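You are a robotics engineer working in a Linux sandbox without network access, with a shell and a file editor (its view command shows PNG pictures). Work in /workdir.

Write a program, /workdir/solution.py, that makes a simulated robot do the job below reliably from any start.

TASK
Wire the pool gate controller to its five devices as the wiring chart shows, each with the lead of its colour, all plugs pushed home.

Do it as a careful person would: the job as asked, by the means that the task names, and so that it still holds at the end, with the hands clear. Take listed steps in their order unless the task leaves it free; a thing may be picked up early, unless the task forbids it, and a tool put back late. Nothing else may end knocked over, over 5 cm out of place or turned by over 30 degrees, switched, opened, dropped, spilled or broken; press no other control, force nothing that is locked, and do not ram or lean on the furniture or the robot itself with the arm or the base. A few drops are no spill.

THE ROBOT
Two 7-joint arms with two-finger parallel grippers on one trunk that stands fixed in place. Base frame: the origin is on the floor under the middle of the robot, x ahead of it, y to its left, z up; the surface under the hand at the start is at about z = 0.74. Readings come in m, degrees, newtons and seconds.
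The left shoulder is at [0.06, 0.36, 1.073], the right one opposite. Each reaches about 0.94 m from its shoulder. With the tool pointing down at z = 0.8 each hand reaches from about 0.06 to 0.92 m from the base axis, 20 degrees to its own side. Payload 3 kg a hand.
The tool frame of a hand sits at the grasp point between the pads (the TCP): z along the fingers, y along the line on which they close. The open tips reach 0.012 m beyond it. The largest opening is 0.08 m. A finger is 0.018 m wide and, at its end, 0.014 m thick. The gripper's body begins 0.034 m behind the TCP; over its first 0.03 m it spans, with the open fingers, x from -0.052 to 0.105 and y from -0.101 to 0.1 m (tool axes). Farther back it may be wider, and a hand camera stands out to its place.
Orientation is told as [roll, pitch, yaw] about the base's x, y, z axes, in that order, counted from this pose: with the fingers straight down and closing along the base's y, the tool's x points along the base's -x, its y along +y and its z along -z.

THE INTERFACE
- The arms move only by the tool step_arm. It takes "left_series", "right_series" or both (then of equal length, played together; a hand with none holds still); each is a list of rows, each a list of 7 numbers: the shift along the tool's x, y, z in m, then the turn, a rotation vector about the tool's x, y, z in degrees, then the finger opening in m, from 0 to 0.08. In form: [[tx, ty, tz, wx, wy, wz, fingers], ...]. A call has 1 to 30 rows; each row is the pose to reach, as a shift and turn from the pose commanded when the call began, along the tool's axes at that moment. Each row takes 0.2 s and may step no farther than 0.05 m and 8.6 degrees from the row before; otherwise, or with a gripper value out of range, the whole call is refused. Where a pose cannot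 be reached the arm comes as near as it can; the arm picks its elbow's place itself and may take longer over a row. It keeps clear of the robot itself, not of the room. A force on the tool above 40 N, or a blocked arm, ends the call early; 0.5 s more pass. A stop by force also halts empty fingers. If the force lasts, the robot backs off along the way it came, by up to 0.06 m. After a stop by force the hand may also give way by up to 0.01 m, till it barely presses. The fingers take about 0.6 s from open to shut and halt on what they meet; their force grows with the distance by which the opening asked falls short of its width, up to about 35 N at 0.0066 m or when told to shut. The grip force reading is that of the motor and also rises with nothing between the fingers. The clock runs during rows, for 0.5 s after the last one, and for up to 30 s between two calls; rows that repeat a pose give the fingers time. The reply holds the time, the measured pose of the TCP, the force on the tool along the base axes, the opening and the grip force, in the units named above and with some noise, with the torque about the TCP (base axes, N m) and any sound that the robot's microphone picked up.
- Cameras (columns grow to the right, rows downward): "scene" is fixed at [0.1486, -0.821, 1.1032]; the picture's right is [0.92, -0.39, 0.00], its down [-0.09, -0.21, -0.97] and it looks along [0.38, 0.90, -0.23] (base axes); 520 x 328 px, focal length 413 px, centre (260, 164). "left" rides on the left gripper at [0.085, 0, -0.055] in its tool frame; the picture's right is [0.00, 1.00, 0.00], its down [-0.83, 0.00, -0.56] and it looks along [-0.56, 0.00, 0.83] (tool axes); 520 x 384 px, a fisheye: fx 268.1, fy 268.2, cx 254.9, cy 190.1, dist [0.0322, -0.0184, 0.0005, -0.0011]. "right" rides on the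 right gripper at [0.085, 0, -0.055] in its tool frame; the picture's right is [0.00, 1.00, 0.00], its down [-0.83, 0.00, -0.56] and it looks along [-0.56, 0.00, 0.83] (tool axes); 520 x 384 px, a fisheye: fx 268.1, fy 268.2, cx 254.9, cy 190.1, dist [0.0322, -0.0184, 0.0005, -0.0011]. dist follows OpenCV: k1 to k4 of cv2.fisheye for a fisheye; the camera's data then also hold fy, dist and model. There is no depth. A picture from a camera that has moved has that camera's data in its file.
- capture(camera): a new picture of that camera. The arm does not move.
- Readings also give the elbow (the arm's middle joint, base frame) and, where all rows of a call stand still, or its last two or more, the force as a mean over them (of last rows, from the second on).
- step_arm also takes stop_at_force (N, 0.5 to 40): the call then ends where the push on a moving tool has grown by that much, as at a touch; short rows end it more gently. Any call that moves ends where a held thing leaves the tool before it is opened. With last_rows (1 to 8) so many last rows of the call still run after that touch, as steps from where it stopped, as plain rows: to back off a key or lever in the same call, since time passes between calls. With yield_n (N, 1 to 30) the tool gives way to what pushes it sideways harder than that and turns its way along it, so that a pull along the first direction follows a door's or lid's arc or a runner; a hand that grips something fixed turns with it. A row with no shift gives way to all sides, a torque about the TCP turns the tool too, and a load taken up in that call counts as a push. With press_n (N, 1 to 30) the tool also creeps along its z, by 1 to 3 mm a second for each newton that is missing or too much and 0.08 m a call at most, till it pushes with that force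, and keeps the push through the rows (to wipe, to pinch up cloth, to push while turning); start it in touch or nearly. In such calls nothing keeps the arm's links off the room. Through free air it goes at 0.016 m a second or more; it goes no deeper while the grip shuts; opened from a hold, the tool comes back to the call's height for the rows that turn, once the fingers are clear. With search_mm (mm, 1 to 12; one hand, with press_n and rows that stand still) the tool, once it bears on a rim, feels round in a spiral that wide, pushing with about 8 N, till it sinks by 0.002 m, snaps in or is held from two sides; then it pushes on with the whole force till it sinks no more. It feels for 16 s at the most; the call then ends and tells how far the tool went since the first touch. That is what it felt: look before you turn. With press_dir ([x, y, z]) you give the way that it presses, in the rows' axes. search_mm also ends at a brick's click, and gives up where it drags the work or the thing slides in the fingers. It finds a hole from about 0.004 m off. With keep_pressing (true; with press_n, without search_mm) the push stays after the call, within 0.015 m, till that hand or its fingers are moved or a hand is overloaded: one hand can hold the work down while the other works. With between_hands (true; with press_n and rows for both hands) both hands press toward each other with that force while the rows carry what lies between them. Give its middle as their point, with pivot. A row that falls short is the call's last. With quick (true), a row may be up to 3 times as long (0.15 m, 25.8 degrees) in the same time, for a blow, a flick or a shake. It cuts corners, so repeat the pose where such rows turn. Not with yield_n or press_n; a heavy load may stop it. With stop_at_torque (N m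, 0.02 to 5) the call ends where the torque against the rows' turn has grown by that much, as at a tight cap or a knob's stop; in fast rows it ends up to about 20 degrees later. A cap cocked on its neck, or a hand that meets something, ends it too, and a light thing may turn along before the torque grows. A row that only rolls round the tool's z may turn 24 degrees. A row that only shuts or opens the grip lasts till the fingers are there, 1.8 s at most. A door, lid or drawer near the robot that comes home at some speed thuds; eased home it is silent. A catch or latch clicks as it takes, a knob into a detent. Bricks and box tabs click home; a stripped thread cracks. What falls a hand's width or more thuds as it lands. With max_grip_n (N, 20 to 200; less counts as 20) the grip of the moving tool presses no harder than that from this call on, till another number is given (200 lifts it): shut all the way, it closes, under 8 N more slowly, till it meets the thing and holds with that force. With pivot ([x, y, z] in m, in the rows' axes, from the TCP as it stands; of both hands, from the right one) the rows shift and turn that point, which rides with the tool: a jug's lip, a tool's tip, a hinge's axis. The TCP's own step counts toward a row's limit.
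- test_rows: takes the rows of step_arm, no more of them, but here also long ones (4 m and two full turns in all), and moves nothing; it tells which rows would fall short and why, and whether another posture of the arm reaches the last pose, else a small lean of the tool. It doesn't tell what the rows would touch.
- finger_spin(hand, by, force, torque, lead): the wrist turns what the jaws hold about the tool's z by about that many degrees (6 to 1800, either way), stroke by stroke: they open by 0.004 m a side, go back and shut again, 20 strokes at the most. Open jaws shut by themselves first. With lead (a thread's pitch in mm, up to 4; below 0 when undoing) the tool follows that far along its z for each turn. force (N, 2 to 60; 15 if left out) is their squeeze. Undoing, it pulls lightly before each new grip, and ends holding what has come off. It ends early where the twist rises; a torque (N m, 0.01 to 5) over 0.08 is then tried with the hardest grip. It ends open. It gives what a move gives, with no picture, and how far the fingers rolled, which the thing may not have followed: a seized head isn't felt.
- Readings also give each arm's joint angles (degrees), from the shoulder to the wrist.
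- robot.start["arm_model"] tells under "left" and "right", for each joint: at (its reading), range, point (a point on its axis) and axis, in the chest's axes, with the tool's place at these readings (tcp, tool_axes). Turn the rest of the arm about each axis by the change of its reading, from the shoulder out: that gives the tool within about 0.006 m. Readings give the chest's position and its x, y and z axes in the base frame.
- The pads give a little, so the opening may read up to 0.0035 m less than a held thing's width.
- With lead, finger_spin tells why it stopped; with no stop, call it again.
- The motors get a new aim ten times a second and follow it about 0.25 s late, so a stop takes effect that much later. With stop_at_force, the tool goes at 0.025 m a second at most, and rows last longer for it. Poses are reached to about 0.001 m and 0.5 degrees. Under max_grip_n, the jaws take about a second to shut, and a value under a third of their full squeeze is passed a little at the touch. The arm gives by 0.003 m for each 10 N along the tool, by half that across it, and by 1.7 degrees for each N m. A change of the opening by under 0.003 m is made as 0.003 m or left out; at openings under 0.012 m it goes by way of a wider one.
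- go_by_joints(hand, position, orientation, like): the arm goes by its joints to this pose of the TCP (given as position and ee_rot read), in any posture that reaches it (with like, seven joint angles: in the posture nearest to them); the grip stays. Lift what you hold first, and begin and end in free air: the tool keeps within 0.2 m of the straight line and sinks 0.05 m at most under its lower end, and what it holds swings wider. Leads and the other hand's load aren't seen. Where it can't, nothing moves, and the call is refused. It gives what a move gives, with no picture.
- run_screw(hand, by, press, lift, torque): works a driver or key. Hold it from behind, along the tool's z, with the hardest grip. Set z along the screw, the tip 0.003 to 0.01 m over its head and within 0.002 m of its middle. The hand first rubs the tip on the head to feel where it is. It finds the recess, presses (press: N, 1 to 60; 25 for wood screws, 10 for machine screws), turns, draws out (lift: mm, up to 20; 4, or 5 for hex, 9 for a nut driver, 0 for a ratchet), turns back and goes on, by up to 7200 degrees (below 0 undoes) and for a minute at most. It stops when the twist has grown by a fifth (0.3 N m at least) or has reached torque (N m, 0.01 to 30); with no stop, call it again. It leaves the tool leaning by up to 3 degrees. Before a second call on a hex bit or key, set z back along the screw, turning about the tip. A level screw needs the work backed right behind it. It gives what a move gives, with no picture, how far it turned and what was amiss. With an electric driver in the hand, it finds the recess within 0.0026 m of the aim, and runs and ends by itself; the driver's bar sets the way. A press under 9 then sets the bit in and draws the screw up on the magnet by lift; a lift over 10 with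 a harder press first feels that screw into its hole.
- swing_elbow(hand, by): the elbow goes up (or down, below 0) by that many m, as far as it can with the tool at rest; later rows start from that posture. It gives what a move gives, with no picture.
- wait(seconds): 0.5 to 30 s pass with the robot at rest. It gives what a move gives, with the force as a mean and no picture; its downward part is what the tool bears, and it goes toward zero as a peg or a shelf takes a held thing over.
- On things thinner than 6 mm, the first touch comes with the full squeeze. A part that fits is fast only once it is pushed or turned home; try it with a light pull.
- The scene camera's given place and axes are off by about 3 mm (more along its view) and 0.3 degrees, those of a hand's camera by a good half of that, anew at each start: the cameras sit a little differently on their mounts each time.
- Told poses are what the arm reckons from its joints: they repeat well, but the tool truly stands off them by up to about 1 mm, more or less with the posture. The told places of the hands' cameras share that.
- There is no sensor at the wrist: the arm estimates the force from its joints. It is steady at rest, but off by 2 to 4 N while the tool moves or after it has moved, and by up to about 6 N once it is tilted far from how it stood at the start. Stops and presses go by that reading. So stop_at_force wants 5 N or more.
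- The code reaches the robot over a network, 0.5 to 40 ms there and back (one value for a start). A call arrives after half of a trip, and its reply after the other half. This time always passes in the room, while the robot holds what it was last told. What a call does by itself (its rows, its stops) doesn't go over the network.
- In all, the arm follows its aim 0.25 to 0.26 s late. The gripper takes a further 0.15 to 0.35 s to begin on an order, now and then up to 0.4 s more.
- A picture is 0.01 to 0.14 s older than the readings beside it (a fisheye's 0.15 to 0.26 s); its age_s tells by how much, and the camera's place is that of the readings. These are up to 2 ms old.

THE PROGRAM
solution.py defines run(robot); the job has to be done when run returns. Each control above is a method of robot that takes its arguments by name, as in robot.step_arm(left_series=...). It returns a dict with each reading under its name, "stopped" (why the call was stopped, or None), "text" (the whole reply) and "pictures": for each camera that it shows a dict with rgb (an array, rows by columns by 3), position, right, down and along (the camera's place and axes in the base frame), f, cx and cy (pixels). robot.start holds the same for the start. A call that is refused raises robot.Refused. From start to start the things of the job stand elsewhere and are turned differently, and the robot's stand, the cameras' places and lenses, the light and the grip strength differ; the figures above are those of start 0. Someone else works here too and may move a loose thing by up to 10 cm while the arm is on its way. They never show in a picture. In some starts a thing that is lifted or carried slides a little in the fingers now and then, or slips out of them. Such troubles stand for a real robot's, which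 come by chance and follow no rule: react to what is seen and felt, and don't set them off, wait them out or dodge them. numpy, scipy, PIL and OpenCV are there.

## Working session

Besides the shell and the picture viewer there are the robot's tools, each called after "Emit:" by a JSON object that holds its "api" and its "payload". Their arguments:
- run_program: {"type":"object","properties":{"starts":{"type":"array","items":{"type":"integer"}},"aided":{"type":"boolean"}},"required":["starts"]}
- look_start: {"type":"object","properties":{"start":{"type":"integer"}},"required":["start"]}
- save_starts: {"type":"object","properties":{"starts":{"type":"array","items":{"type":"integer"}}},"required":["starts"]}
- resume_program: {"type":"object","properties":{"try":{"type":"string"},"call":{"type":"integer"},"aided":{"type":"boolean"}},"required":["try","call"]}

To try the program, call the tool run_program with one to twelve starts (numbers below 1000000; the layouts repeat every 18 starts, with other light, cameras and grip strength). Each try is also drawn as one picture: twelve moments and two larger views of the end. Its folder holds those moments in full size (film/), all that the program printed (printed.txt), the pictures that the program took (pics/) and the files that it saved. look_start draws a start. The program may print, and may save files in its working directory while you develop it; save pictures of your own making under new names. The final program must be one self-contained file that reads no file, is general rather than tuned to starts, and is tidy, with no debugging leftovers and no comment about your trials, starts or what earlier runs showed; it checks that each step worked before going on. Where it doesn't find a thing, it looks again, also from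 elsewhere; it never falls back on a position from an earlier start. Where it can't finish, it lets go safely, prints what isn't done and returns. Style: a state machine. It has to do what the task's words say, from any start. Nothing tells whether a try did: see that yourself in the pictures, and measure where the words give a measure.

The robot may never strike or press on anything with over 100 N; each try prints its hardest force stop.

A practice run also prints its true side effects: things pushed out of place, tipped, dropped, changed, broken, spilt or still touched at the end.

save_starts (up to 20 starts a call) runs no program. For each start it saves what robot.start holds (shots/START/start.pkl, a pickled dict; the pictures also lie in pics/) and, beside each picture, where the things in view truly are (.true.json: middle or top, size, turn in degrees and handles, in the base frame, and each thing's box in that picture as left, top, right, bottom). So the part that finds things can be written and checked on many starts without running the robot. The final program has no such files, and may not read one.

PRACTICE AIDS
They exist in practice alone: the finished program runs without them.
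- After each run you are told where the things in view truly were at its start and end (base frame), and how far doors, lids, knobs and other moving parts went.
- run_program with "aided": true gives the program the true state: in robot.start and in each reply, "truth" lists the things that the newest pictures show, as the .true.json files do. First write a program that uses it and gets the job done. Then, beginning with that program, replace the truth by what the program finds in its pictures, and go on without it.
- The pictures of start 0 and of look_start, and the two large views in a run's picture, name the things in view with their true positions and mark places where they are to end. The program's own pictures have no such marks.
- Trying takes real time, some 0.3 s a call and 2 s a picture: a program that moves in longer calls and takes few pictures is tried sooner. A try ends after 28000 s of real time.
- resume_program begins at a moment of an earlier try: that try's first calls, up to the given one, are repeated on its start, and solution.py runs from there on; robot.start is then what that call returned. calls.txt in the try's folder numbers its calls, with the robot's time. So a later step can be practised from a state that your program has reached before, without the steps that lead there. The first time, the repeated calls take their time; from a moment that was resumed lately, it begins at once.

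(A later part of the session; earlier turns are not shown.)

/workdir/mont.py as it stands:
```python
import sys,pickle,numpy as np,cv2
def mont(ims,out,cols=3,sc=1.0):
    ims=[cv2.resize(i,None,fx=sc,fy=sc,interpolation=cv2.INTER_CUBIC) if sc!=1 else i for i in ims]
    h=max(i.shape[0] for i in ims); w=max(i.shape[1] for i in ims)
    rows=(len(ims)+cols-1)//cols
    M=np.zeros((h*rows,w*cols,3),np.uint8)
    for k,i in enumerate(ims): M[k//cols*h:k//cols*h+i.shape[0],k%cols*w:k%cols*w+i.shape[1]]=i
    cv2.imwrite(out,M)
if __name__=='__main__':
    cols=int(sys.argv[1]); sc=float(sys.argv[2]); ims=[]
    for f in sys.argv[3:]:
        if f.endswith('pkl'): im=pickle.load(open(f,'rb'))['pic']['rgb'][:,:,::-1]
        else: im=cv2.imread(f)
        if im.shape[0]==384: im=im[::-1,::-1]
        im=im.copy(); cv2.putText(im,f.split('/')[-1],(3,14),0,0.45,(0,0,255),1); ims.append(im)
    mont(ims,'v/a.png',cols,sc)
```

```bash
cd /workdir; ls; wc -l src/*.py dev.py e0.py ld.py; cat src/a_base.py src/b_panel.py
```

```text
cal.pkl
crop.py
dev.py
e0.py
e1.py
e2.py
e3.py
exp1.py
geo.py
kin.py
ld.py
lib0.py
mk.sh
mont.py
pics
pp.pkl
runs
shots
solution.py
src
start0
t1.py
t10.py
t2.py
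t3.py
t4.py
t5.py
t6.py
t7.py
t8.py
t9.py
v
  225 src/a_base.py
  160 src/b_panel.py
   97 src/c_arm.py
  202 src/d_sight.py
   39 dev.py
   38 e0.py
   28 ld.py
  789 total
"""Wire the pool gate controller to its five devices.

Lengths are in metres, angles in degrees.  The panel frame has its origin on
the table under the controller's middle socket, x into the panel, y to the
left and z up.
"""
import itertools

import cv2
import numpy as np
from scipy import ndimage
from scipy.optimize import least_squares
from scipy.spatial.transform import Rotation

HANDS = ("left", "right")
SIDE = {"left": 1.0, "right": -1.0}
UP = np.array([0.0, 0.0, 1.0])
TOOL_DOWN = np.diag([-1.0, 1.0, -1.0])
TABLE_Z = 0.74


# ---------------------------------------------------------------- geometry

def turn(axis, angle):
    return Rotation.from_euler(axis, angle, degrees=True).as_matrix()


def turn_by(vector):
    return Rotation.from_rotvec(vector, degrees=True).as_matrix()


def turn_between(start, end):
    """Rotation vector, in the outer frame, that takes one orientation to another."""
    return Rotation.from_matrix(end @ start.T).as_rotvec(degrees=True)


def heading(yaw):
    return np.array([np.cos(np.radians(yaw)), np.sin(np.radians(yaw)), 0.0])


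def wrap(angle):
    return (angle + 180.0) % 360.0 - 180.0


def camera_behind(lean, yaw):
    """Fingers lean towards `yaw`; the camera trails and looks ahead."""
    return turn("z", yaw) @ turn("y", -lean) @ TOOL_DOWN


def camera_ahead(lean, yaw):
    """Fingers lean towards `yaw`; the camera leads and looks down."""
    return camera_behind(lean, yaw) @ turn("z", 180)


class Frame:
    """An upright frame, given by its place and turn in the base frame."""

    def __init__(self, x=0.0, y=0.0, z=0.0, yaw=0.0):
        self.origin, self.yaw, self.axes = np.array([x, y, z], float), yaw, turn("z", yaw)

    def to_base(self, points):
        return np.asarray(points, float) @ self.axes.T + self.origin

    def from_base(self, points):
        return (np.asarray(points, float) - self.origin) @ self.axes


def grid_of(x, y, z):
    """Points of a plane, in rows and columns; one of the three coordinates is a single number."""
    return np.stack(np.meshgrid(x, y, z, indexing="ij"), -1).squeeze()


def ray_box(origin, rays, low, high):
    """Distance at which each ray enters an axis-aligned box, inf if it misses."""
    inverse = 1.0 / np.where(np.abs(rays) < 1e-9, 1e-9, rays)
    a, b = (np.asarray(low) - origin) * inverse, (np.asarray(high) - origin) * inverse
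    enter, leave = np.minimum(a, b).max(-1), np.maximum(a, b).min(-1)
    return np.where((enter <= leave) & (leave > 0), enter, np.inf)


def box_distance(points, low, high):
    """Signed distance of points from an axis-aligned box."""
    excess = np.maximum(np.asarray(low) - points, points - np.asarray(high))
    return np.linalg.norm(np.maximum(excess, 0), axis=-1) + np.minimum(excess.max(-1), 0)


# ----------------------------------------------------------------- cameras

LENS_AT = np.array([0.085, 0.0, -0.055])
LENS_TILT = 34.2
LENS_AXES = np.array([[0.0, 1.0, 0.0],
                      [-np.cos(np.radians(LENS_TILT)), 0.0, -np.sin(np.radians(LENS_TILT))],
                      [-np.sin(np.radians(LENS_TILT)), 0.0, np.cos(np.radians(LENS_TILT))]])


class View:
    """One picture of a hand's fisheye camera.

    `mount` is the camera's error on its mount: a shift and a rotation vector
    in the camera's own axes.  Places are given in `frame`.
    """

    _pixel_rays = {}
    _free_pixels = {}

    def __init__(self, picture, hand, opening, mount, frame):
        self.rgb = np.asarray(picture["rgb"])
        self.hand, self.opening = hand, opening
        self.told_place = np.array(picture["position"], float)
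        u, _, vt = np.linalg.svd(np.array([picture[k] for k in ("right", "down", "along")], float))
        self.told_axes = u @ vt
        self.focal = np.array([picture["f"], picture.get("fy", picture["f"])])
        self.centre = np.array([picture["cx"], picture["cy"]])
        self.dist = np.array(picture["dist"], float)
        self.settle(mount, frame)

    def settle(self, mount, frame):
        self.place = frame.from_base(self.told_place + mount[:3] @ self.told_axes)
        self.axes = turn_by(mount[3:]).T @ self.told_axes @ frame.axes

    def _stretch(self, angle):
        k, a = self.dist, angle * angle
        return 1 + a * (k[0] + a * (k[1] + a * (k[2] + a * k[3])))

    def project(self, points):
        q = (np.asarray(points, float) - self.place) @ self.axes.T
        radius = np.maximum(np.hypot(q[..., 0], q[..., 1]), 1e-9)
        angle = np.minimum(np.arctan2(radius, q[..., 2]), 1.5)
        return q[..., :2] * (angle * self._stretch(angle) / radius)[..., None] * self.focal + self.centre

    def _lens_rays(self, pixels):
        m = (np.asarray(pixels, float) - self.centre) / self.focal
        seen = np.maximum(np.linalg.norm(m, axis=-1), 1e-9)
        angle = seen
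        for _ in range(5):
            angle = seen / self._stretch(angle)
        return np.concatenate([m * (np.sin(angle) / seen)[..., None], np.cos(angle)[..., None]], -1)

    def _all_lens_rays(self):
        if self.hand not in View._pixel_rays:
            rows, columns = self.rgb.shape[:2]
            grid = np.dstack(np.meshgrid(np.arange(columns), np.arange(rows)))
            View._pixel_rays[self.hand] = self._lens_rays(grid).astype(np.float32)
        return View._pixel_rays[self.hand]

    def rays(self, pixels=None):
        return (self._all_lens_rays() if pixels is None else self._lens_rays(pixels)) @ self.axes

    def on_level(self, pixels, z):
        rays = self.rays(pixels)
        return self.place + rays * ((z - self.place[2]) / np.minimum(rays[..., 2], -1e-3))[..., None]

    def free(self):
        """Pixels that show the room, not the hand or the rim of the lens."""
        key = self.hand, round(self.opening * 500)
        if key not in View._free_pixels:
            lens = self._all_lens_rays()
            rays, half = lens @ LENS_AXES, self.opening / 2
            hidden = lens[..., 2] < np.cos(np.radians(59))
            for low, high in (([-0.02, -0.11, -0.12], [0.02, 0.11, -0.032]),
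                              ([-0.011, half - 0.003, -0.012], [0.011, half + 0.017, 0.014]),
                              ([-0.013, half + 0.001, -0.04], [0.013, half + 0.029, -0.008])):
                for mirror in ([1, 1, 1], [1, -1, 1]):
                    hidden |= np.isfinite(ray_box(LENS_AT, rays * mirror, low, high))
            View._free_pixels[key] = ~hidden
        return View._free_pixels[key]

    def sample(self, image, points):
        """Values of an image of this view at the places of 3D points (a 2D grid of them)."""
        at = self.project(points).astype(np.float32)
        return cv2.remap(np.asarray(image, np.float32), at[..., 0], at[..., 1], cv2.INTER_LINEAR)

    def grey(self):
        return self.rgb.astype(np.float32).mean(2)


# -------------------------------------------------------------------- arms

# All work is done in one family of postures, with the elbow out to the side.
ELBOW_OUT = np.array([-55.0, 52.0, 62.0, 130.0, -90.0, 55.0, -45.0])
WORK_LOW = np.array([-150.0, 15.0, -20.0, 25.0, -156.0, 12.0, -195.0])
WORK_HIGH = np.array([60.0, 92.0, 150.0, 167.0, 30.0, 160.0, 108.0])


class Chain:
    """Kinematics of one arm."""

    def __init__(self, start, hand, frame):
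        model, chest = start["arm_model"][hand], np.array(start["chest position"])
        self.zero, self.limits = np.array(model["at"]), np.array(model["range"])
        self.points, self.tcp = frame.from_base(chest + model["point"]), frame.from_base(chest + model["tcp"])
        self.tool = (model["tool_axes"] @ frame.axes).T
        axes = model["axis"] @ frame.axes
        self.axes = axes / np.linalg.norm(axes, axis=1, keepdims=True)

    def forward(self, joints):
        """Tool place and orientation, and each joint's point and axis."""
        turns = turn_by(self.axes * (joints - self.zero)[:, None])
        rotation, shift, points, axes = np.eye(3), np.zeros(3), [], []
        for point, axis, own in zip(self.points, self.axes, turns):
            points.append(rotation @ point + shift)
            axes.append(rotation @ axis)
            shift = shift + rotation @ (point - own @ point)
            rotation = rotation @ own
        return rotation @ self.tcp + shift, rotation @ self.tool, np.array(points), np.array(axes)

    def solve(self, place, orientation, joints, low, high, like=None):
        """Joint angles within the limits for a pose, or None.  They are drawn towards `like`."""
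        joints = np.clip(joints, low, high)
        for step in range(60):
            at, facing, points, axes = self.forward(joints)
            miss = np.r_[place - at, 0.3 * np.radians(turn_between(facing, orientation))]
            settling = like is None or step > 20
            if settling and np.linalg.norm(miss) < 3e-4:
                return joints
            jacobian, moving = np.vstack([np.cross(axes, at - points).T, 0.3 * axes.T]), np.ones(7)
            for _ in range(2):
                used = jacobian * moving
                inverse = used.T @ np.linalg.inv(used @ used.T + 1e-4 * np.eye(6))
                change = np.degrees(inverse @ miss)
                if not settling:
                    change += 0.3 * (np.diag(moving) - inverse @ used) @ (like - joints)
                moving *= ~((joints <= low) & (change < 0) | (joints >= high) & (change > 0))
            joints = np.clip(joints + change * min(1.0, 15.0 / max(np.abs(change).max(), 1e-9)), low, high)
        return None


# ------------------------------------------------------------------- panel

SOCKET_HEIGHT = 0.050
BOARD = (np.array([0.060, -0.41, 0.0]), np.array([0.085, 0.41, 0.47]))

# Housings from left to right: middle, width, height, grey value of the face.
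HOUSINGS = {"power supply": (0.335, 0.105, 0.090, 75),
            "card reader": (0.215, 0.070, 0.120, 35),
            "controller": (0.000, 0.250, 0.140, 135),
            "exit button": (-0.210, 0.070, 0.116, 130),
            "gate strike": (-0.295, 0.045, 0.130, 135),
            "network box": (-0.375, 0.070, 0.084, 190)}
PORTS = {"EXIT": 0.090, "POWER": 0.045, "NETWORK": 0.0, "STRIKE": -0.045, "READER": -0.090}

# The wiring chart: lead colour, controller port, device, kind of plug.
CHART = {"green": ("EXIT", "exit button", "jack"),
         "red": ("POWER", "power supply", "barrel"),
         "yellow": ("NETWORK", "network box", "flat"),
         "orange": ("STRIKE", "gate strike", "barrel"),
         "blue": ("READER", "card reader", "flat")}

# Width, height and length of each kind of plug's metal tip.
TIPS = {"jack": (0.0035, 0.0035, 0.014), "barrel": (0.0055, 0.0055, 0.010), "flat": (0.0117, 0.008, 0.013)}


# Every socket by name: its place along the panel and the lead that belongs in it.
SOCKETS = {}
for _colour, (_port, _device, _) in CHART.items():
    SOCKETS[_device] = HOUSINGS[_device][0], _colour
    SOCKETS[_port] = PORTS[_port], _colour


def socket_place(name):
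    return np.array([0.0, SOCKETS[name][0], SOCKET_HEIGHT])


def fixed_boxes():
    """Low and high corners of the board, the housings and what stands out from them."""
    boxes = [BOARD] + [([0.0, y - width / 2, 0.0], [0.06, y + width / 2, height])
                       for y, width, height, _ in HOUSINGS.values()]
    for name, half, bottom, top, depth in (("exit button", 0.018, 0.07, 0.106, 0.014),
                                           ("gate strike", 0.014, 0.074, 0.114, 0.008)):
        boxes.append(([-depth, HOUSINGS[name][0] - half, bottom], [0.0, HOUSINGS[name][0] + half, top]))
    return boxes


def draw_panel(y, z):
    """Grey sketch of the panel's front at the given places, and where it is defined."""
    y, z = np.meshgrid(y, z)
    sketch = np.where(z < 0.02, 95.0, 65.0)

    def paint(middle, width, bottom, top, grey):
        sketch[(np.abs(y - middle) <= width / 2) & (z >= bottom) & (z <= top)] = grey

    for name, (middle, width, height, grey) in HOUSINGS.items():
        paint(middle, width, 0.0, height, grey)
        if name != "controller":
            paint(middle, min(0.054, width - 0.006), 0.006, 0.031, max(140, grey))
    paint(0.0, 0.170, 0.108, 0.128, 55)
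    paint(0.0, 0.222, 0.069, 0.083, 150)
    paint(0.0, 0.185, 0.011, 0.023, 100)
    paint(HOUSINGS["exit button"][0], 0.030, 0.073, 0.103, 70)
    paint(HOUSINGS["gate strike"][0], 0.028, 0.074, 0.114, 65)
    sketch[z < 0] = 130
    return sketch.astype(np.float32)


def find_panel(views):
    """Sweep a sketch of the panel over the room; return the best place and its correlation."""
    def sweep(xs, ys, yaws, pitch):
        z = np.arange(0.128, -0.012, -pitch)
        own = np.arange(-0.42, 0.39, pitch)
        wide = ys[0] + own[0] + pitch * np.arange(len(own) + round((ys[1] - ys[0]) / pitch))
        sketch = cv2.GaussianBlur(draw_panel(own, z), (0, 0), 1.0)
        ones, best = np.ones_like(sketch), (-1.0, None)
        images = [np.dstack([cv2.GaussianBlur(v.grey(), (0, 0), 250 * pitch), v.free()]) for v in views]
        for x, yaw in itertools.product(xs, yaws):
            grid, total = Frame(x, 0.0, TABLE_Z, yaw).to_base(grid_of(0.0, wide, z).swapaxes(0, 1)), 0.0
            for view, image in zip(views, images):
                grey, seen = np.moveaxis(view.sample(image, grid), -1, 0)
                seen = (seen > 0.99).astype(np.float32)
                n, g, gg, s, ss, gs = (cv2.matchTemplate(a, b, cv2.TM_CCORR)[0].astype(float) for a, b in (
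                    (seen, ones), (seen * grey, ones), (seen * grey ** 2, ones),
                    (seen, sketch), (seen, sketch ** 2), (seen * grey, sketch)))
                n = np.maximum(n, 1)
                spread = np.sqrt(np.maximum(gg - g * g / n, 4 * n) * np.maximum(ss - s * s / n, 4 * n))
                total = total + (gs - g * s / n) / spread * np.minimum(1, n / (0.5 * sketch.size))
            k = int(np.argmax(total))
            if total[k] / len(views) > best[0]:
                best = total[k] / len(views), (x, ys[0] + k * pitch, yaw)
        return best

    _, (x, y, yaw) = sweep(np.arange(0.48, 0.95, 0.015), (-0.3, 0.35), np.arange(-12, 13, 3), 0.008)
    score, (x, y, yaw) = sweep(x + np.arange(-4, 5) * 0.004, (y - 0.024, y + 0.024),
                               yaw + np.arange(-4, 5) * 0.6, 0.003)
    return Frame(*Frame(x, 0.0, TABLE_Z, yaw).to_base([0.0, y, 0.0]), yaw), score


def peak(scores):
    """Column, row and height of the highest inner peak, to a fraction of a cell."""
    row, column = np.unravel_index(np.argmax(scores[1:-1, 1:-1]), np.subtract(scores.shape, 2))
    near = scores[row:row + 3, column:column + 3]
    offsets = [np.clip((a - c) / min(2 * (a - 2 * b + c), -1e-9), -1, 1) for a, b, c in (near[1], near[:, 1])]
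    return column + 1 + offsets[0], row + 1 + offsets[1], near[1, 1]


def sight_socket(view, name, reach):
    """Pixel at which a view shows an empty socket, or None."""
    pitch, (_, middle, level) = 0.0005, socket_place(name)
    kind = CHART[SOCKETS[name][1]][2]
    half = 32 if name == "card reader" else 21 if kind == "flat" else 15
    y, z = np.abs(np.meshgrid(*[pitch * np.arange(-half, half + 1)] * 2))
    width, height, _ = np.add(TIPS[kind], 0.001) / 2
    if name == "card reader":
        shape = np.abs(np.maximum(y, z) - 0.0118) < 0.0016
    else:
        shape = (y > width) | (z > height) if kind == "flat" else np.hypot(y, z) > width
    steps = pitch * np.arange(-half - round(reach / pitch), half + round(reach / pitch) + 1)
    grid = grid_of(0.0, middle + steps, level + steps).swapaxes(0, 1)
    sight = view.place - socket_place(name)
    if np.linalg.norm(sight) > min(0.4, -sight[0] / 0.42):
        return None
    grey, free = np.moveaxis(view.sample(np.dstack([view.grey(), view.free()]), grid), -1, 0)
    template = cv2.GaussianBlur(shape.astype(np.float32), (0, 0), 1.6)
    scores = cv2.matchTemplate(np.ascontiguousarray(grey), template, cv2.TM_CCOEFF_NORMED)
    column, row, score = peak(scores)
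    if score < 0.7 or free[int(row):int(row) + 2 * half, int(column):int(column) + 2 * half].mean() < 0.9:
        return None
    return view.project([0.0, middle + steps[half] + pitch * column, level + steps[half] + pitch * row])


def calibrate(views, panel, level_spread):
    """Fit the panel's place and both cameras' mounts to the sockets seen in the views.

    Returns the panel, the mounts and the number of sightings that agree with them.
    """
    spread = np.array([0.002, 0.002, 0.003, 0.2, 0.2, 0.2] * 2)

    def unpack(values):
        frame, mounts = Frame(*values[:3] / 1000, values[3]), dict(zip(HANDS, (values[4:] * spread).reshape(2, 6)))
        for view in views:
            view.settle(mounts[view.hand], frame)
        return frame, mounts

    def misses(values):
        unpack(values)
        return np.array([view.project(socket_place(name)) - pixel for view, name, pixel in sightings])

    values = first = np.r_[panel.origin * 1000, panel.yaw, np.zeros(12)]
    for reach in (0.012, 0.004):
        panel, mounts = unpack(values)
        sightings = [(view, name, sight_socket(view, name, reach)) for view in views for name in SOCKETS]
        sightings = [sighting for sighting in sightings if sighting[2] is not None]
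        if len(sightings) < 8:
            return panel, mounts, 0
        values = least_squares(lambda v: np.r_[misses(v).ravel() / 0.5, v[4:], (v - first)[2] / 1000 / level_spread],
                               values, loss="soft_l1", f_scale=1.5).x
    return *unpack(values), int((np.linalg.norm(misses(values), axis=1) < 1.5).sum())
```

```bash
cd /workdir; cat src/c_arm.py src/d_sight.py
```

```text
class Arm:
    """Moves one hand and keeps track of the pose last commanded."""

    def __init__(self, robot, hand):
        self.robot, self.hand, self.side = robot, hand, SIDE[hand]
        self.reply, self.frame = robot.start, Frame()
        self.opening = min(0.08, self.read("grip_width"))
        self.place, self.facing = self.measured()
        self.settle(np.zeros(6), self.frame)

    def settle(self, mount, frame):
        """Work in `frame` from now on, with this correction for the camera's mount."""
        self.place = frame.from_base(self.frame.to_base(self.place))
        self.facing = frame.axes.T @ self.frame.axes @ self.facing
        self.mount, self.frame, self.chain = mount, frame, Chain(self.robot.start, self.hand, frame)

    def read(self, name):
        return self.reply[f"{self.hand}_{name}"]

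    def measured(self):
        return (self.frame.from_base(self.read("position")),
                self.frame.axes.T @ turn("xyz", self.read("ee_rot")) @ TOOL_DOWN)

    def posture(self, place, facing):
        """Working joint angles for a pose, or None if it is out of reach."""
        for wrist in (0.0, 90.0, -90.0):
            joints = self.chain.solve(place, facing, ELBOW_OUT + np.eye(7)[6] * wrist, WORK_LOW, WORK_HIGH, ELBOW_OUT)
            if joints is not None:
                return joints
        return None

    def swing(self, place, facing, joints=None, splits=3):
        """Go to a pose in free air by the joints, keeping near the straight line."""
        joints = self.posture(place, facing) if joints is None else joints
        if joints is None:
            return False
        now, line = np.array(self.read("joint angles")), place - self.place
        way = np.array([self.chain.forward(q)[0] for q in np.linspace(now, joints, 9)]) - self.place
        share = np.clip(way @ line / max(line @ line, 1e-9), 0, 1)
        if splits and np.linalg.norm(way - share[:, None] * line, axis=1).max() > 0.04:
            middle, (low, high) = self.place + line / 2, self.chain.limits.T
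            between = self.chain.forward((now + joints) / 2)[1]
            halfway = self.chain.solve(middle, between, (now + joints) / 2, low + 4, high - 4)
            if halfway is not None:
                return (self.swing(middle, between, halfway, splits - 1)
                        and self.swing(place, facing, joints, splits - 1))
        angles = Rotation.from_matrix(self.frame.axes @ facing @ TOOL_DOWN).as_euler("xyz", degrees=True)
        try:
            self.reply = self.robot.go_by_joints(hand=self.hand, position=self.frame.to_base(place).tolist(),
                                                 orientation=angles.tolist(), like=joints.tolist())
        except self.robot.Refused:
            return self.glide((place, facing))
        return self._arrived(place, facing)

    def glide(self, *poses, stride=0.04, twist=7.0, opening=None, hold=0, **options):
        """Go straight through (place, orientation) poses; tell whether the last was reached."""
        self.opening = self.opening if opening is None else opening
        path = [(self.place, self.facing)]
        for place, facing in poses:
            begin, first = path[-1]
            shift, spin = place - begin, turn_between(first, facing)
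            count = int(np.ceil(max(np.linalg.norm(shift) / stride, np.linalg.norm(spin) / twist, 1)))
            path += [(begin + shift * k / count, turn_by(spin * k / count) @ first) for k in range(1, count + 1)]
        path = path[1:] + path[-1:] * hold
        for part in (path[k:k + 30] for k in range(0, len(path), 30)):
            rows = [np.r_[(place - self.place) @ self.facing, turn_between(self.facing, facing) @ self.facing,
                          self.opening].tolist() for place, facing in part]
            self.reply = self.robot.step_arm(**{f"{self.hand}_series": rows}, **options)
            if not self._arrived(*part[-1], pressed="press_n" in options):
                return False
        return True

    def shift(self, by, **options):
        return self.glide((self.place + by, self.facing), **options)

    def grip(self, opening):
        self.glide(opening=opening, hold=2)
        return self.read("grip_width")

    def _arrived(self, place, facing, pressed=False):
        at, now = self.measured()
        there = (not self.reply["stopped"] and np.linalg.norm(at - place) < 0.004
                 and np.linalg.norm(turn_between(now, facing)) < 3)
        self.place, self.facing = (place, facing) if there and not pressed else (at, now)
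        return there

    def look(self):
        self.reply = self.robot.wait(seconds=0.5)
        picture = self.robot.capture(camera=self.hand)["pictures"][self.hand]
        return View(picture, self.hand, self.read("grip_width"), self.mount, self.frame)


def camera_at(eye, facing):
    """Tool pose that puts the camera at `eye`."""
    return eye - facing @ LENS_AT, facing


# ------------------------------------------------------------ seeing leads

# Hue and usual saturation of each lead, with the table taken as neutral.
TINTS = {"red": (31.0, 1.2), "orange": (49.0, 0.95), "yellow": (76.0, 0.75),
         "green": (165.0, 0.55), "blue": (-117.0, 0.75)}
TABLE_EDGE = -0.27
BODY_HALF = np.array([0.013, 0.0075, 0.0075])
BOOT_END = -0.023
CABLE_RADIUS = 0.0022


def corners(low, high):
    return np.array(list(itertools.product(*zip(low, high))))


BODY_POINTS = np.vstack([corners(-half, half) for half in BODY_HALF - 0.002 * (1 - np.eye(3))])
BOOT_POINTS = np.vstack([corners([x, -r, -r], [x, r, r]) for x, r in ((-0.012, 0.0045), (BOOT_END - 0.004, 0.003))])


def tip_points(colour):
    width, height, length = TIPS[CHART[colour][2]]
    return corners([BODY_HALF[0], -width / 2, -height / 2], [BODY_HALF[0] + length, width / 2, height / 2])


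class Picture:
    """A view with the leads' colours picked out."""

    def __init__(self, view):
        self.view, self.free = view, view.free()
        ground = view.on_level(None, 0.0)
        table = self.free & (ground[..., 0] < 0) & (ground[..., 0] > TABLE_EDGE) & (np.abs(ground[..., 1]) < 0.55)
        white = np.median(view.rgb[table if table.sum() > 3000 else self.free], axis=0)
        red, green, blue = np.moveaxis((view.rgb / np.maximum(white, 1)).astype(np.float32), -1, 0)
        self.tint = np.dstack([red - green, (red + green) / 2 - blue])
        smooth = cv2.GaussianBlur(np.dstack([self.tint, (red + green + blue) / 3]), (0, 0), 0.6)
        hue = np.degrees(np.arctan2(smooth[..., 1], smooth[..., 0]))
        saturation = np.hypot(smooth[..., 0], smooth[..., 1]) / (smooth[..., 2] + 0.05)
        off = np.array([np.abs(wrap(hue - own)) for own, _ in TINTS.values()])
        self.cover = {colour: ((off.argmin(0) == k) & (off[k] < 25)) * np.clip(saturation / usual * 3 - 0.6, 0, 1)
                      for k, (colour, (_, usual)) in enumerate(TINTS.items())}

    def strength(self, colour):
        """How much of a colour each pixel holds; it mixes linearly at edges."""
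        return self.tint @ heading(TINTS[colour][0])[:2].astype(np.float32)


def read_pixels(image, pixels):
    return ndimage.map_coordinates(image, np.moveaxis(pixels, -1, 0)[::-1], output=float, order=1)


class Plug:
    """A plug's place (the middle of its body) and axes (x towards the tip)."""

    def __init__(self, colour, place, axes):
        self.colour, self.place, self.axes = colour, np.array(place, float), axes
        self.yaw = np.degrees(np.arctan2(axes[1, 0], axes[0, 0]))

    def points(self, own):
        return np.asarray(own) @ self.axes.T + self.place

    def changed(self, change):
        """The plug shifted (in mm) and turned, both in its own axes."""
        return Plug(self.colour, self.points(change[:3] / 1000), self.axes @ turn_by(change[3:]))


def outline_edges(picture, plug, reach):
    """Where a picture shows the edge of a plug's body near its expected outline.

    Returns points of the body, their outward normals and the pixels found
    for them, and the number of points that were looked for.
    """
    view = picture.view
    pixels = view.project(plug.points(BODY_POINTS))
    ring = cv2.convexHull(pixels.astype(np.float32), returnPoints=False)[:, 0]
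    own, normals = [], []
    for a, b in zip(ring, np.roll(ring, -1)):
        edge = pixels[b] - pixels[a]
        count = int(np.linalg.norm(edge) / 1.5)
        own += [BODY_POINTS[a] + (BODY_POINTS[b] - BODY_POINTS[a]) * (k + 0.5) / count for k in range(count)]
        normals += [np.array([edge[1], -edge[0]]) / max(np.linalg.norm(edge), 1e-9)] * count
    own, normals = np.reshape(own, (-1, 3)), np.reshape(normals, (-1, 2))
    at = view.project(plug.points(own))
    wanted = read_pixels(picture.free, at) > 0.5
    for part in (BOOT_POINTS, tip_points(plug.colour)):
        shape = cv2.convexHull(view.project(plug.points(part)).astype(np.float32))
        wanted &= np.array([cv2.pointPolygonTest(shape, tuple(p), True) < -1 for p in at], bool)
    own, normals, at = own[wanted], normals[wanted], at[wanted]

    span = max(reach * view.focal[0] / np.linalg.norm(plug.place - view.place), 1.5) + 2
    steps = np.arange(-span, span + 0.01, 0.5)
    lines = at[:, None] + steps[:, None] * normals[:, None]
    level, cover = read_pixels(picture.strength(plug.colour), lines), read_pixels(picture.cover[plug.colour], lines)
    each = np.arange(len(at))
    best = np.argmax((level[:, :-8] - level[:, 8:]) * (cover[:, :-8] > 0.5) * (cover[:, 8:] < 0.5)
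                     + 0.5 * (level[:, 3:-5] - level[:, 5:-3]), axis=1)
    window = level[each[:, None], best[:, None] + np.arange(9)]
    fall = window[:, 0] - window[:, -1]
    inside = np.clip((window - window[:, -1:]) / np.maximum(fall, 1e-6)[:, None], 0, 1).sum(1)
    offset = steps[best] + 0.5 * (inside - 0.5)
    found = (cover[each, best] > 0.5) & (cover[each, best + 8] < 0.5) & (fall > 0.04)
    return own[found], normals[found], (at + offset[:, None] * normals)[found], len(at)


def fit_plug(pictures, guess, spread, reaches=(0.005, 0.002, 0.001)):
    """Fit a plug's outline to pictures, keeping within about `spread` of the guess.

    Returns the plug and the share of its outline that the pictures bear out.
    """
    def misses(change):
        plug = guess.changed(change * spread)
        return np.concatenate([((picture.view.project(plug.points(own)) - found) * normals).sum(1)
                               for picture, (own, normals, found, _) in zip(pictures, edges)])

    change = np.zeros(6)
    for reach in reaches:
        edges = [outline_edges(picture, guess.changed(change * spread), reach) for picture in pictures]
        change = least_squares(lambda c: np.r_[misses(c) / 0.8, c], change, loss="soft_l1", f_scale=0.8, max_nfev=8).x
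    return guess.changed(change * spread), (np.abs(misses(change)) < 1).sum() / max(sum(e[3] for e in edges), 20)


class Plan:
    """The leads as seen from above, put together from several pictures."""

    PITCH = 0.002
    X, Y = np.arange(TABLE_EDGE, 0.06, PITCH), np.arange(-0.66, 0.66, PITCH)

    def __init__(self, pictures):
        self.pictures = pictures
        self.cables, self.bodies = self._layer(CABLE_RADIUS), self._layer(BODY_HALF[2])

    def _layer(self, z):
        grid = grid_of(self.X, self.Y, z)
        open_table = np.min([box_distance(grid, *box) for box in fixed_boxes()], axis=0) > 0.001
        sums, total = dict.fromkeys(TINTS, 0.0), 1e-9
        for picture in self.pictures:
            view = picture.view
            sight = grid - view.place
            weight = (view.sample(picture.free, grid) > 0.99) * open_table / (sight ** 2).sum(-1) ** 3
            for box in fixed_boxes():
                behind = grid[..., 0] > box[0][0] - 0.01
                weight[behind] *= ray_box(view.place, sight[behind], *box) > 1
            total = total + weight
            for colour in TINTS:
                sums[colour] = sums[colour] + weight * view.sample(picture.cover[colour], grid)
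        self.seen = total > 1
        return {colour: (sums[colour] / total).astype(np.float32) for colour in TINTS}

    def read(self, layer, points):
        cells = (np.asarray(points)[..., :2] - [self.X[0], self.Y[0]]) / self.PITCH
        return read_pixels(layer, cells[..., ::-1])

    def witnesses(self, place, count=2):
        """The nearest pictures that show a place."""
        showing = [picture for picture in self.pictures if read_pixels(
            picture.free, picture.view.project(place + corners(-BODY_HALF, BODY_HALF))).mean() > 0.7]
        return sorted(showing, key=lambda picture: np.linalg.norm(picture.view.place - place))[:count]

    def find_plugs(self, colour):
        """Plugs of a colour that lie on the table, the surest first."""
        left, grid, found = self.bodies[colour].copy(), grid_of(self.X, self.Y, BODY_HALF[2]), []
        for _ in range(4):
            thick = cv2.GaussianBlur(left, (0, 0), 0.005 / self.PITCH)
            if thick.max() < 0.55:
                break
            plug = self._lay_plug(colour, grid[np.unravel_index(np.argmax(thick), thick.shape)])
            pictures = self.witnesses(plug.place)
            if pictures:
                plug, support = fit_plug(pictures, plug, np.array([4, 4, 0.3, 0.5, 0.5, 8]))
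                if support > 0.4:
                    found.append((support, plug))
            left[box_distance((grid - plug.place) @ plug.axes, [BOOT_END, 0, 0], BODY_HALF * [1, 0, 0]) < 0.015] = 0
        return [plug for _, plug in sorted(found, key=lambda pair: -pair[0])]

    def _lay_plug(self, colour, near):
        """The best way to lay a plug's shape over a thick patch of its colour."""
        body = grid_of(np.linspace(-0.011, 0.011, 7), [-0.005, 0.0, 0.005], 0.0).reshape(-1, 3)
        boot = grid_of(np.linspace(-0.03, -0.016, 5), 0.0, 0.0)
        beside = grid_of(np.linspace(-0.011, 0.011, 7), [-0.013, 0.013], 0.0).reshape(-1, 3)
        ahead = grid_of([0.019, 0.023, 0.028], [-0.003, 0.003], 0.0).reshape(-1, 3)
        yaws = np.arange(-180, 180, 6)
        places = near + grid_of(np.arange(-4, 5) * 0.002, np.arange(-4, 5) * 0.002, 0.0).reshape(-1, 3)
        score = sum(weight * self.read(self.bodies[colour], places[:, None, None]
                                       + part @ turn("z", yaws[:, None]).swapaxes(1, 2)).mean(-1)
                    for weight, part in ((1.5, body), (0.6, boot), (-0.6, beside), (-0.6, ahead)))
        k, j = np.unravel_index(np.argmax(score), score.shape)
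        return Plug(colour, places[k], turn("z", yaws[j]))

    def trace_cable(self, plug, length=0.3, step=0.006):
        """Points along a plug's cable, as far as it can be followed on the table."""
        layer = cv2.GaussianBlur(self.cables[plug.colour], (0, 0), 0.8)
        bends = np.arange(-30, 31, 10)
        ways = [(0.0, plug.yaw + 180, [plug.points([BOOT_END, 0, 0]) * [1, 1, 0] + CABLE_RADIUS * UP])]
        for _ in range(int(length / step)):
            options = [(score - (bend / 40) ** 2, yaw + bend, way + [way[-1] + step * heading(yaw + bend)])
                       for score, yaw, way in ways for bend in bends]
            gains = self.read(layer, [way[-1] for _, _, way in options])
            ways = sorted(((s + g, yaw, way) for (s, yaw, way), g in zip(options, gains)), key=lambda w: -w[0])[:25]
        way = np.array(ways[0][2])
        lost = ndimage.maximum_filter1d(self.read(layer, way), 9, origin=-4) < 0.25
        return way[:max(np.argmax(lost), 1)] if lost.any() else way
```

```bash
cd /workdir; cat dev.py e0.py e3.py ld.py mk.sh crop.py mont.py; python crop.py runs/016_start2 "(100,300,155,355)" 4 2 42 49 56 64
```

```text
# ---- development harness
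import pickle, time as _time
class Spy:
    def __init__(s, robot):
        s.r = robot; s.start = robot.start; s.Refused = robot.Refused; s.n = 0; s.log = open('log.txt', 'w'); s.tag = ''; s.last = {k: v for k, v in s.start.items() if k != 'pictures'}
    def cal(s, h):
        a = s.__dict__.get('arms', {}).get(h)
        return dict(cal=(a.mount, (*a.frame.origin, a.frame.yaw))) if a else {}
    def __getattr__(s, name):
        f = getattr(s.r, name)
        def g(**kw):
            t = _time.time()
            try: r = f(**kw)
            except s.Refused as e:
                print(s.n, name, 'REFUSED', e, file=s.log, flush=True); raise
            s.n += 1
            h = kw.get('hand') or kw.get('camera') or ('left' if 'left_series' in kw else 'right' if 'right_series' in kw else None)
            if name == 'capture':
                pickle.dump(dict(pic=dict(r['pictures'][h]), hand=h, tag=s.tag, **s.cal(h), read=s.last, truth=r.get('truth')), open(f'{s.n:03d}.pkl', 'wb'))
                print(s.n, name, h, f'{_time.time()-t:.1f}s', file=s.log, flush=True)
            elif h and name != 'test_rows':
                extra = [l for l in r['text'].split('\n') if not l.startswith(('left', 'right', 'clock', 'chest'))]
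                print(s.n, f"t={r['clock']:.0f}", name[:4], h, r[h+'_position'], r[h+'_ee_rot'], 'F', r[h+'_force'], 'w', r[h+'_grip_width'], np.round(r[h+'_joint angles']).astype(int).tolist(), r['stopped'] or '', extra or '', f'{_time.time()-t:.1f}s', file=s.log, flush=True)
            if name not in ('capture', 'test_rows'): s.last = {k: v for k, v in r.items() if k != 'pictures'}
            return r
        return g
COL=dict(green=(0,160,0),red=(0,0,255),yellow=(0,220,230),orange=(0,130,255),blue=(255,60,0))
def draw_plan(pl,plugs,sc=1.5,extra=()):
    im=np.full(pl.seen.shape+(3,),255.); im[~pl.seen]=200
    for c in TINTS: a=pl.cables[c][...,None]; im=im*(1-a)+a*np.array(COL[c])
    im=cv2.resize(im[::-1,::-1].astype(np.uint8),None,fx=sc,fy=sc,interpolation=cv2.INTER_CUBIC)
    px=lambda p:(np.c_[(pl.Y[-1]-p[:,1])/pl.PITCH+.5,(pl.X[-1]-p[:,0])/pl.PITCH+.5]*sc-.5).round().astype(np.int32)
    for p in plugs:
        cv2.polylines(im,[px(p.points(np.array([[.013,.0075,0],[.026,0,0],[.013,-.0075,0],[-.013,-.0075,0],[-.013,.0075,0]])))],True,(0,0,0),1)
        if hasattr(p,'cable'): cv2.polylines(im,[px(p.cable)],False,(0,0,0),1)
    for e in extra: cv2.polylines(im,[px(np.array(e))],False,(255,0,255),1)
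    return im
def outlook(y): return camera_at(np.array([-0.2,y,0.27]),camera_behind(-10,0))
class X:
    def __init__(s,robot):
        s.r=robot=Spy(robot); s.A=A={h:Arm(robot,h) for h in HANDS}; robot.arms=A
        for h,a in A.items(): a.glide((np.array([0.42,0.26*a.side,1.07]),camera_behind(8,0)))
        P,sc=find_panel([a.look() for a in A.values()])
        V=[]
        for h,a in A.items():
            a.settle(a.mount,P); a.swing(*outlook(0.35*a.side))
        for h,a in A.items():
            for d,y,z,f in [(0.19,0.05,0.22,camera_behind(0,0)),(0.14,0.17,0.25,camera_ahead(34,70*a.side)),(0.19,0.30,0.22,camera_behind(0,0))]:
                a.swing(*camera_at(np.array([-d,y*a.side,z]),f)); V.append(a.look())
            a.swing(*outlook(0.35*a.side))
        P,M,n=calibrate(V,P,0.0003); print(P.origin.round(4),round(P.yaw,2),n)
        for h,a in A.items(): a.settle(M[h],P)
        s.k=0
    def survey(s,h):
        a=s.A[h]; a.opening=0.08
        a.swing(*outlook(0)); V=[a.look()]; a.swing(*outlook(0.35*a.side)); V+=[b.look() for b in s.A.values()]
        s.plan=Plan([Picture(v) for v in V]); s.plugs=[p for c in TINTS for p in s.plan.find_plugs(c)]
        for p in s.plugs: p.cable=s.plan.trace_cable(p)
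        cv2.imwrite(f'plan{s.k:02d}.png',draw_plan(s.plan,s.plugs,1.1)); s.k+=1
    def plug(s,c,side): return max([p for p in s.plugs if p.colour==c],key=lambda p:p.place[1]*side)
    def close_look(s,a,p,z=0.12):
        f=camera_ahead(35,p.yaw); a.swing(*camera_at(p.place+z*UP,f)); a.grip(0.08)
        return s.refind(a,p)
    def refind(s,a,p):
        pic=Picture(a.look()); pl=Plan([pic]); q=min(pl.find_plugs(p.colour),key=lambda q:np.linalg.norm(q.place-p.place)); q.cable=pl.trace_cable(q)
        return q
    def pick(s,a,p,up=0.009,lean=35):
        f=camera_ahead(lean,p.yaw); t=p.points([-0.008,0,0]); t[2]=0.0075+up
        a.glide((t+0.03*UP,f),opening=0.028); a.glide((t,f),stride=0.015); w=a.grip(0); a.shift(0.06*UP,stride=0.02); print('pick',w)
    def insert(s,a,name,up=0.009,lean=35,F=20):
        f=camera_ahead(lean,0); L=TIPS[CHART[SOCKETS[name][1]][2]][2]; t=socket_place(name)+[-0.021-L,0,up]
        a.glide((np.array([-0.09,a.place[1],0.09]),f),(t+[-0.04,0,0.03],f),(t+[-0.02,0,0],f),stride=0.03); a.look(); a.glide((t+[-0.004,0,0],f),stride=0.01)
        a.glide(hold=5,press_n=F,search_mm=6,press_dir=(np.array([1.,0,0])@f).tolist())
        print('insert',name,((a.place-t)*1000).round(1),[l for l in a.reply['text'].split('\n') if 'heard' in l or 'touch' in l])
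        a.grip(0.025); a.shift([-0.05,0,0.05]); a.look(); a.shift([-0.04,0,0.06])
def run(robot):
    x=X(robot); x.survey('left'); a=x.A['left']
    p=x.plug('yellow',1)
    for slope in (0.35,0.7):
        p=x.close_look(a,p); f=camera_ahead(35,p.yaw); side=p.axes[:,1]
        t=p.points([-0.006,0,0])+side*(0.04-0.0075-0.004); t[2]=0.0162
        a.glide((t+0.03*UP,f),(t,f),stride=0.02); a.glide((t+side*0.004,f),(t+side*0.034+UP*0.03*slope,f),stride=0.004); a.shift(0.04*UP)
    p=x.close_look(a,p)
    f=camera_ahead(35,p.yaw); side=p.axes[:,1]
    t=p.points([0,0,0])-side*0.005; t[2]=0.0295; a.grip(0)
    a.glide((t+0.02*UP,f),(t,f),stride=0.02); a.glide((t+side*0.022,f),stride=0.003); a.shift(0.04*UP)
    p=x.close_look(a,p)
    a.swing(*outlook(0.35)); a=x.A['right']
    p=x.close_look(a,x.plug('orange',-1)); x.pick(a,p,0.0135); x.insert(a,'gate strike',0.0135)
    p=x.close_look(a,x.plug('green',-1)); x.pick(a,p,0.0135); x.insert(a,'exit button',0.0135)
    x.survey('right'); a=x.A['left']
    p=x.plug('red',1); c=p.cable[5]; f=camera_ahead(35,35); t=np.r_[c[:2],0.0158]
    a.swing(t+0.12*UP+[-0.03,0,0],f); a.glide((t+0.04*UP,f),opening=0.03); a.look(); a.glide((t,f),stride=0.015); print('pinch',p.place,c,a.grip(0)); a.look()
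    a.shift(0.02*UP); a.glide((a.place+[-0.09,0,0],camera_ahead(35,60))); a.look(); a.shift(-0.02*UP); a.grip(0.025); a.shift(0.1*UP)
    x.survey('left')
import pickle,glob,json,sys,time,os
from mont import mont
for _f in sorted(glob.glob('/workdir/src/*.py')): exec(compile(open(_f).read(),_f,'exec'))
def load(f):
    d=pickle.load(open(f,'rb')); v=View(d['pic'],d['hand'],d['read'][d['hand']+'_grip_width'],*d.get('cal',(np.zeros(6),None))[:1],Frame(*d['cal'][1]) if 'cal' in d else Frame()); v.d=d; v.name=os.path.basename(f)[:-4]; return v
def views(run): return [load(f) for f in sorted(glob.glob(run+'/[0-9]*.pkl'))]
SURV=['runs/013_start0']+sorted(glob.glob('runs/014_*'),key=lambda s:int(s.split('start')[1]))
def bgr(im): return np.clip(im,0,255).astype(np.uint8)[...,::-1].copy() if im.ndim==3 else cv2.cvtColor(np.clip(im,0,255).astype(np.uint8),cv2.COLOR_GRAY2BGR)
def label(im,t): cv2.putText(im,str(t),(3,14),0,0.5,(0,0,255),1); return im
COL=dict(green=(0,160,0),red=(0,0,255),yellow=(0,220,230),orange=(0,130,255),blue=(255,60,0))
def draw_plan(pl,plugs,sc=1.5,extra=()):
    im=np.full(pl.seen.shape+(3,),255.); im[~pl.seen]=200
    for c in TINTS: a=pl.cables[c][...,None]; im=im*(1-a)+a*np.array(COL[c])
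    im=cv2.resize(im[::-1,::-1].astype(np.uint8),None,fx=sc,fy=sc,interpolation=cv2.INTER_CUBIC)
    px=lambda p:(np.c_[(pl.Y[-1]-p[:,1])/pl.PITCH+.5,(pl.X[-1]-p[:,0])/pl.PITCH+.5]*sc-.5).round().astype(np.int32)
    for p in plugs:
        cv2.polylines(im,[px(p.points(np.array([[.013,.0075,0],[.026,0,0],[.013,-.0075,0],[-.013,-.0075,0],[-.013,.0075,0]])))],True,(0,0,0),1)
        if hasattr(p,'cable'): cv2.polylines(im,[px(p.cable)],False,(0,0,0),1)
    for e in extra: cv2.polylines(im,[px(np.array(e))],False,(255,0,255),1)
    return im
def truth_plugs(V,P):
    T={}
    for v in V:
        for t in v.d.get('truth') or []:
            if 'plug' in t['name']:
                c=t['name'].split()[0]; u=heading(t['yaw']+90); L=TIPS[CHART[c][2]][2]
                T[c,tuple(t['centre'])]=(c,P.from_base(np.array(t['centre'])+(0.012-L)/2*u),wrap(t['yaw']+90),t['tilt'])
    return list(T.values())
cat src/[a-d]_*.py dev.py "$@" > solution.py
import sys,pickle,cv2,glob
from mont import mont
r=sys.argv[1]; r0,r1,c0,c1=eval(sys.argv[2]); cols=int(sys.argv[3]); sc=float(sys.argv[4]); ims=[]
for n in sys.argv[5:]:
    im=pickle.load(open(f'{r}/{int(n):03d}.pkl','rb'))['pic']['rgb'][r0:r1,c0:c1,::-1].copy(); cv2.putText(im,n,(2,12),0,0.4,(0,0,255)); ims.append(im)
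mont(ims,'v/a.png',cols,sc)
import sys,pickle,numpy as np,cv2
def mont(ims,out,cols=3,sc=1.0):
    ims=[cv2.resize(i,None,fx=sc,fy=sc,interpolation=cv2.INTER_CUBIC) if sc!=1 else i for i in ims]
    h=max(i.shape[0] for i in ims); w=max(i.shape[1] for i in ims)
    rows=(len(ims)+cols-1)//cols
    M=np.zeros((h*rows,w*cols,3),np.uint8)
    for k,i in enumerate(ims): M[k//cols*h:k//cols*h+i.shape[0],k%cols*w:k%cols*w+i.shape[1]]=i
    cv2.imwrite(out,M)
if __name__=='__main__':
    cols=int(sys.argv[1]); sc=float(sys.argv[2]); ims=[]
    for f in sys.argv[3:]:
        if f.endswith('pkl'): im=pickle.load(open(f,'rb'))['pic']['rgb'][:,:,::-1]
        else: im=cv2.imread(f)
        if im.shape[0]==384: im=im[::-1,::-1]
        im=im.copy(); cv2.putText(im,f.split('/')[-1],(3,14),0,0.45,(0,0,255),1); ims.append(im)
    mont(ims,'v/a.png',cols,sc)
```

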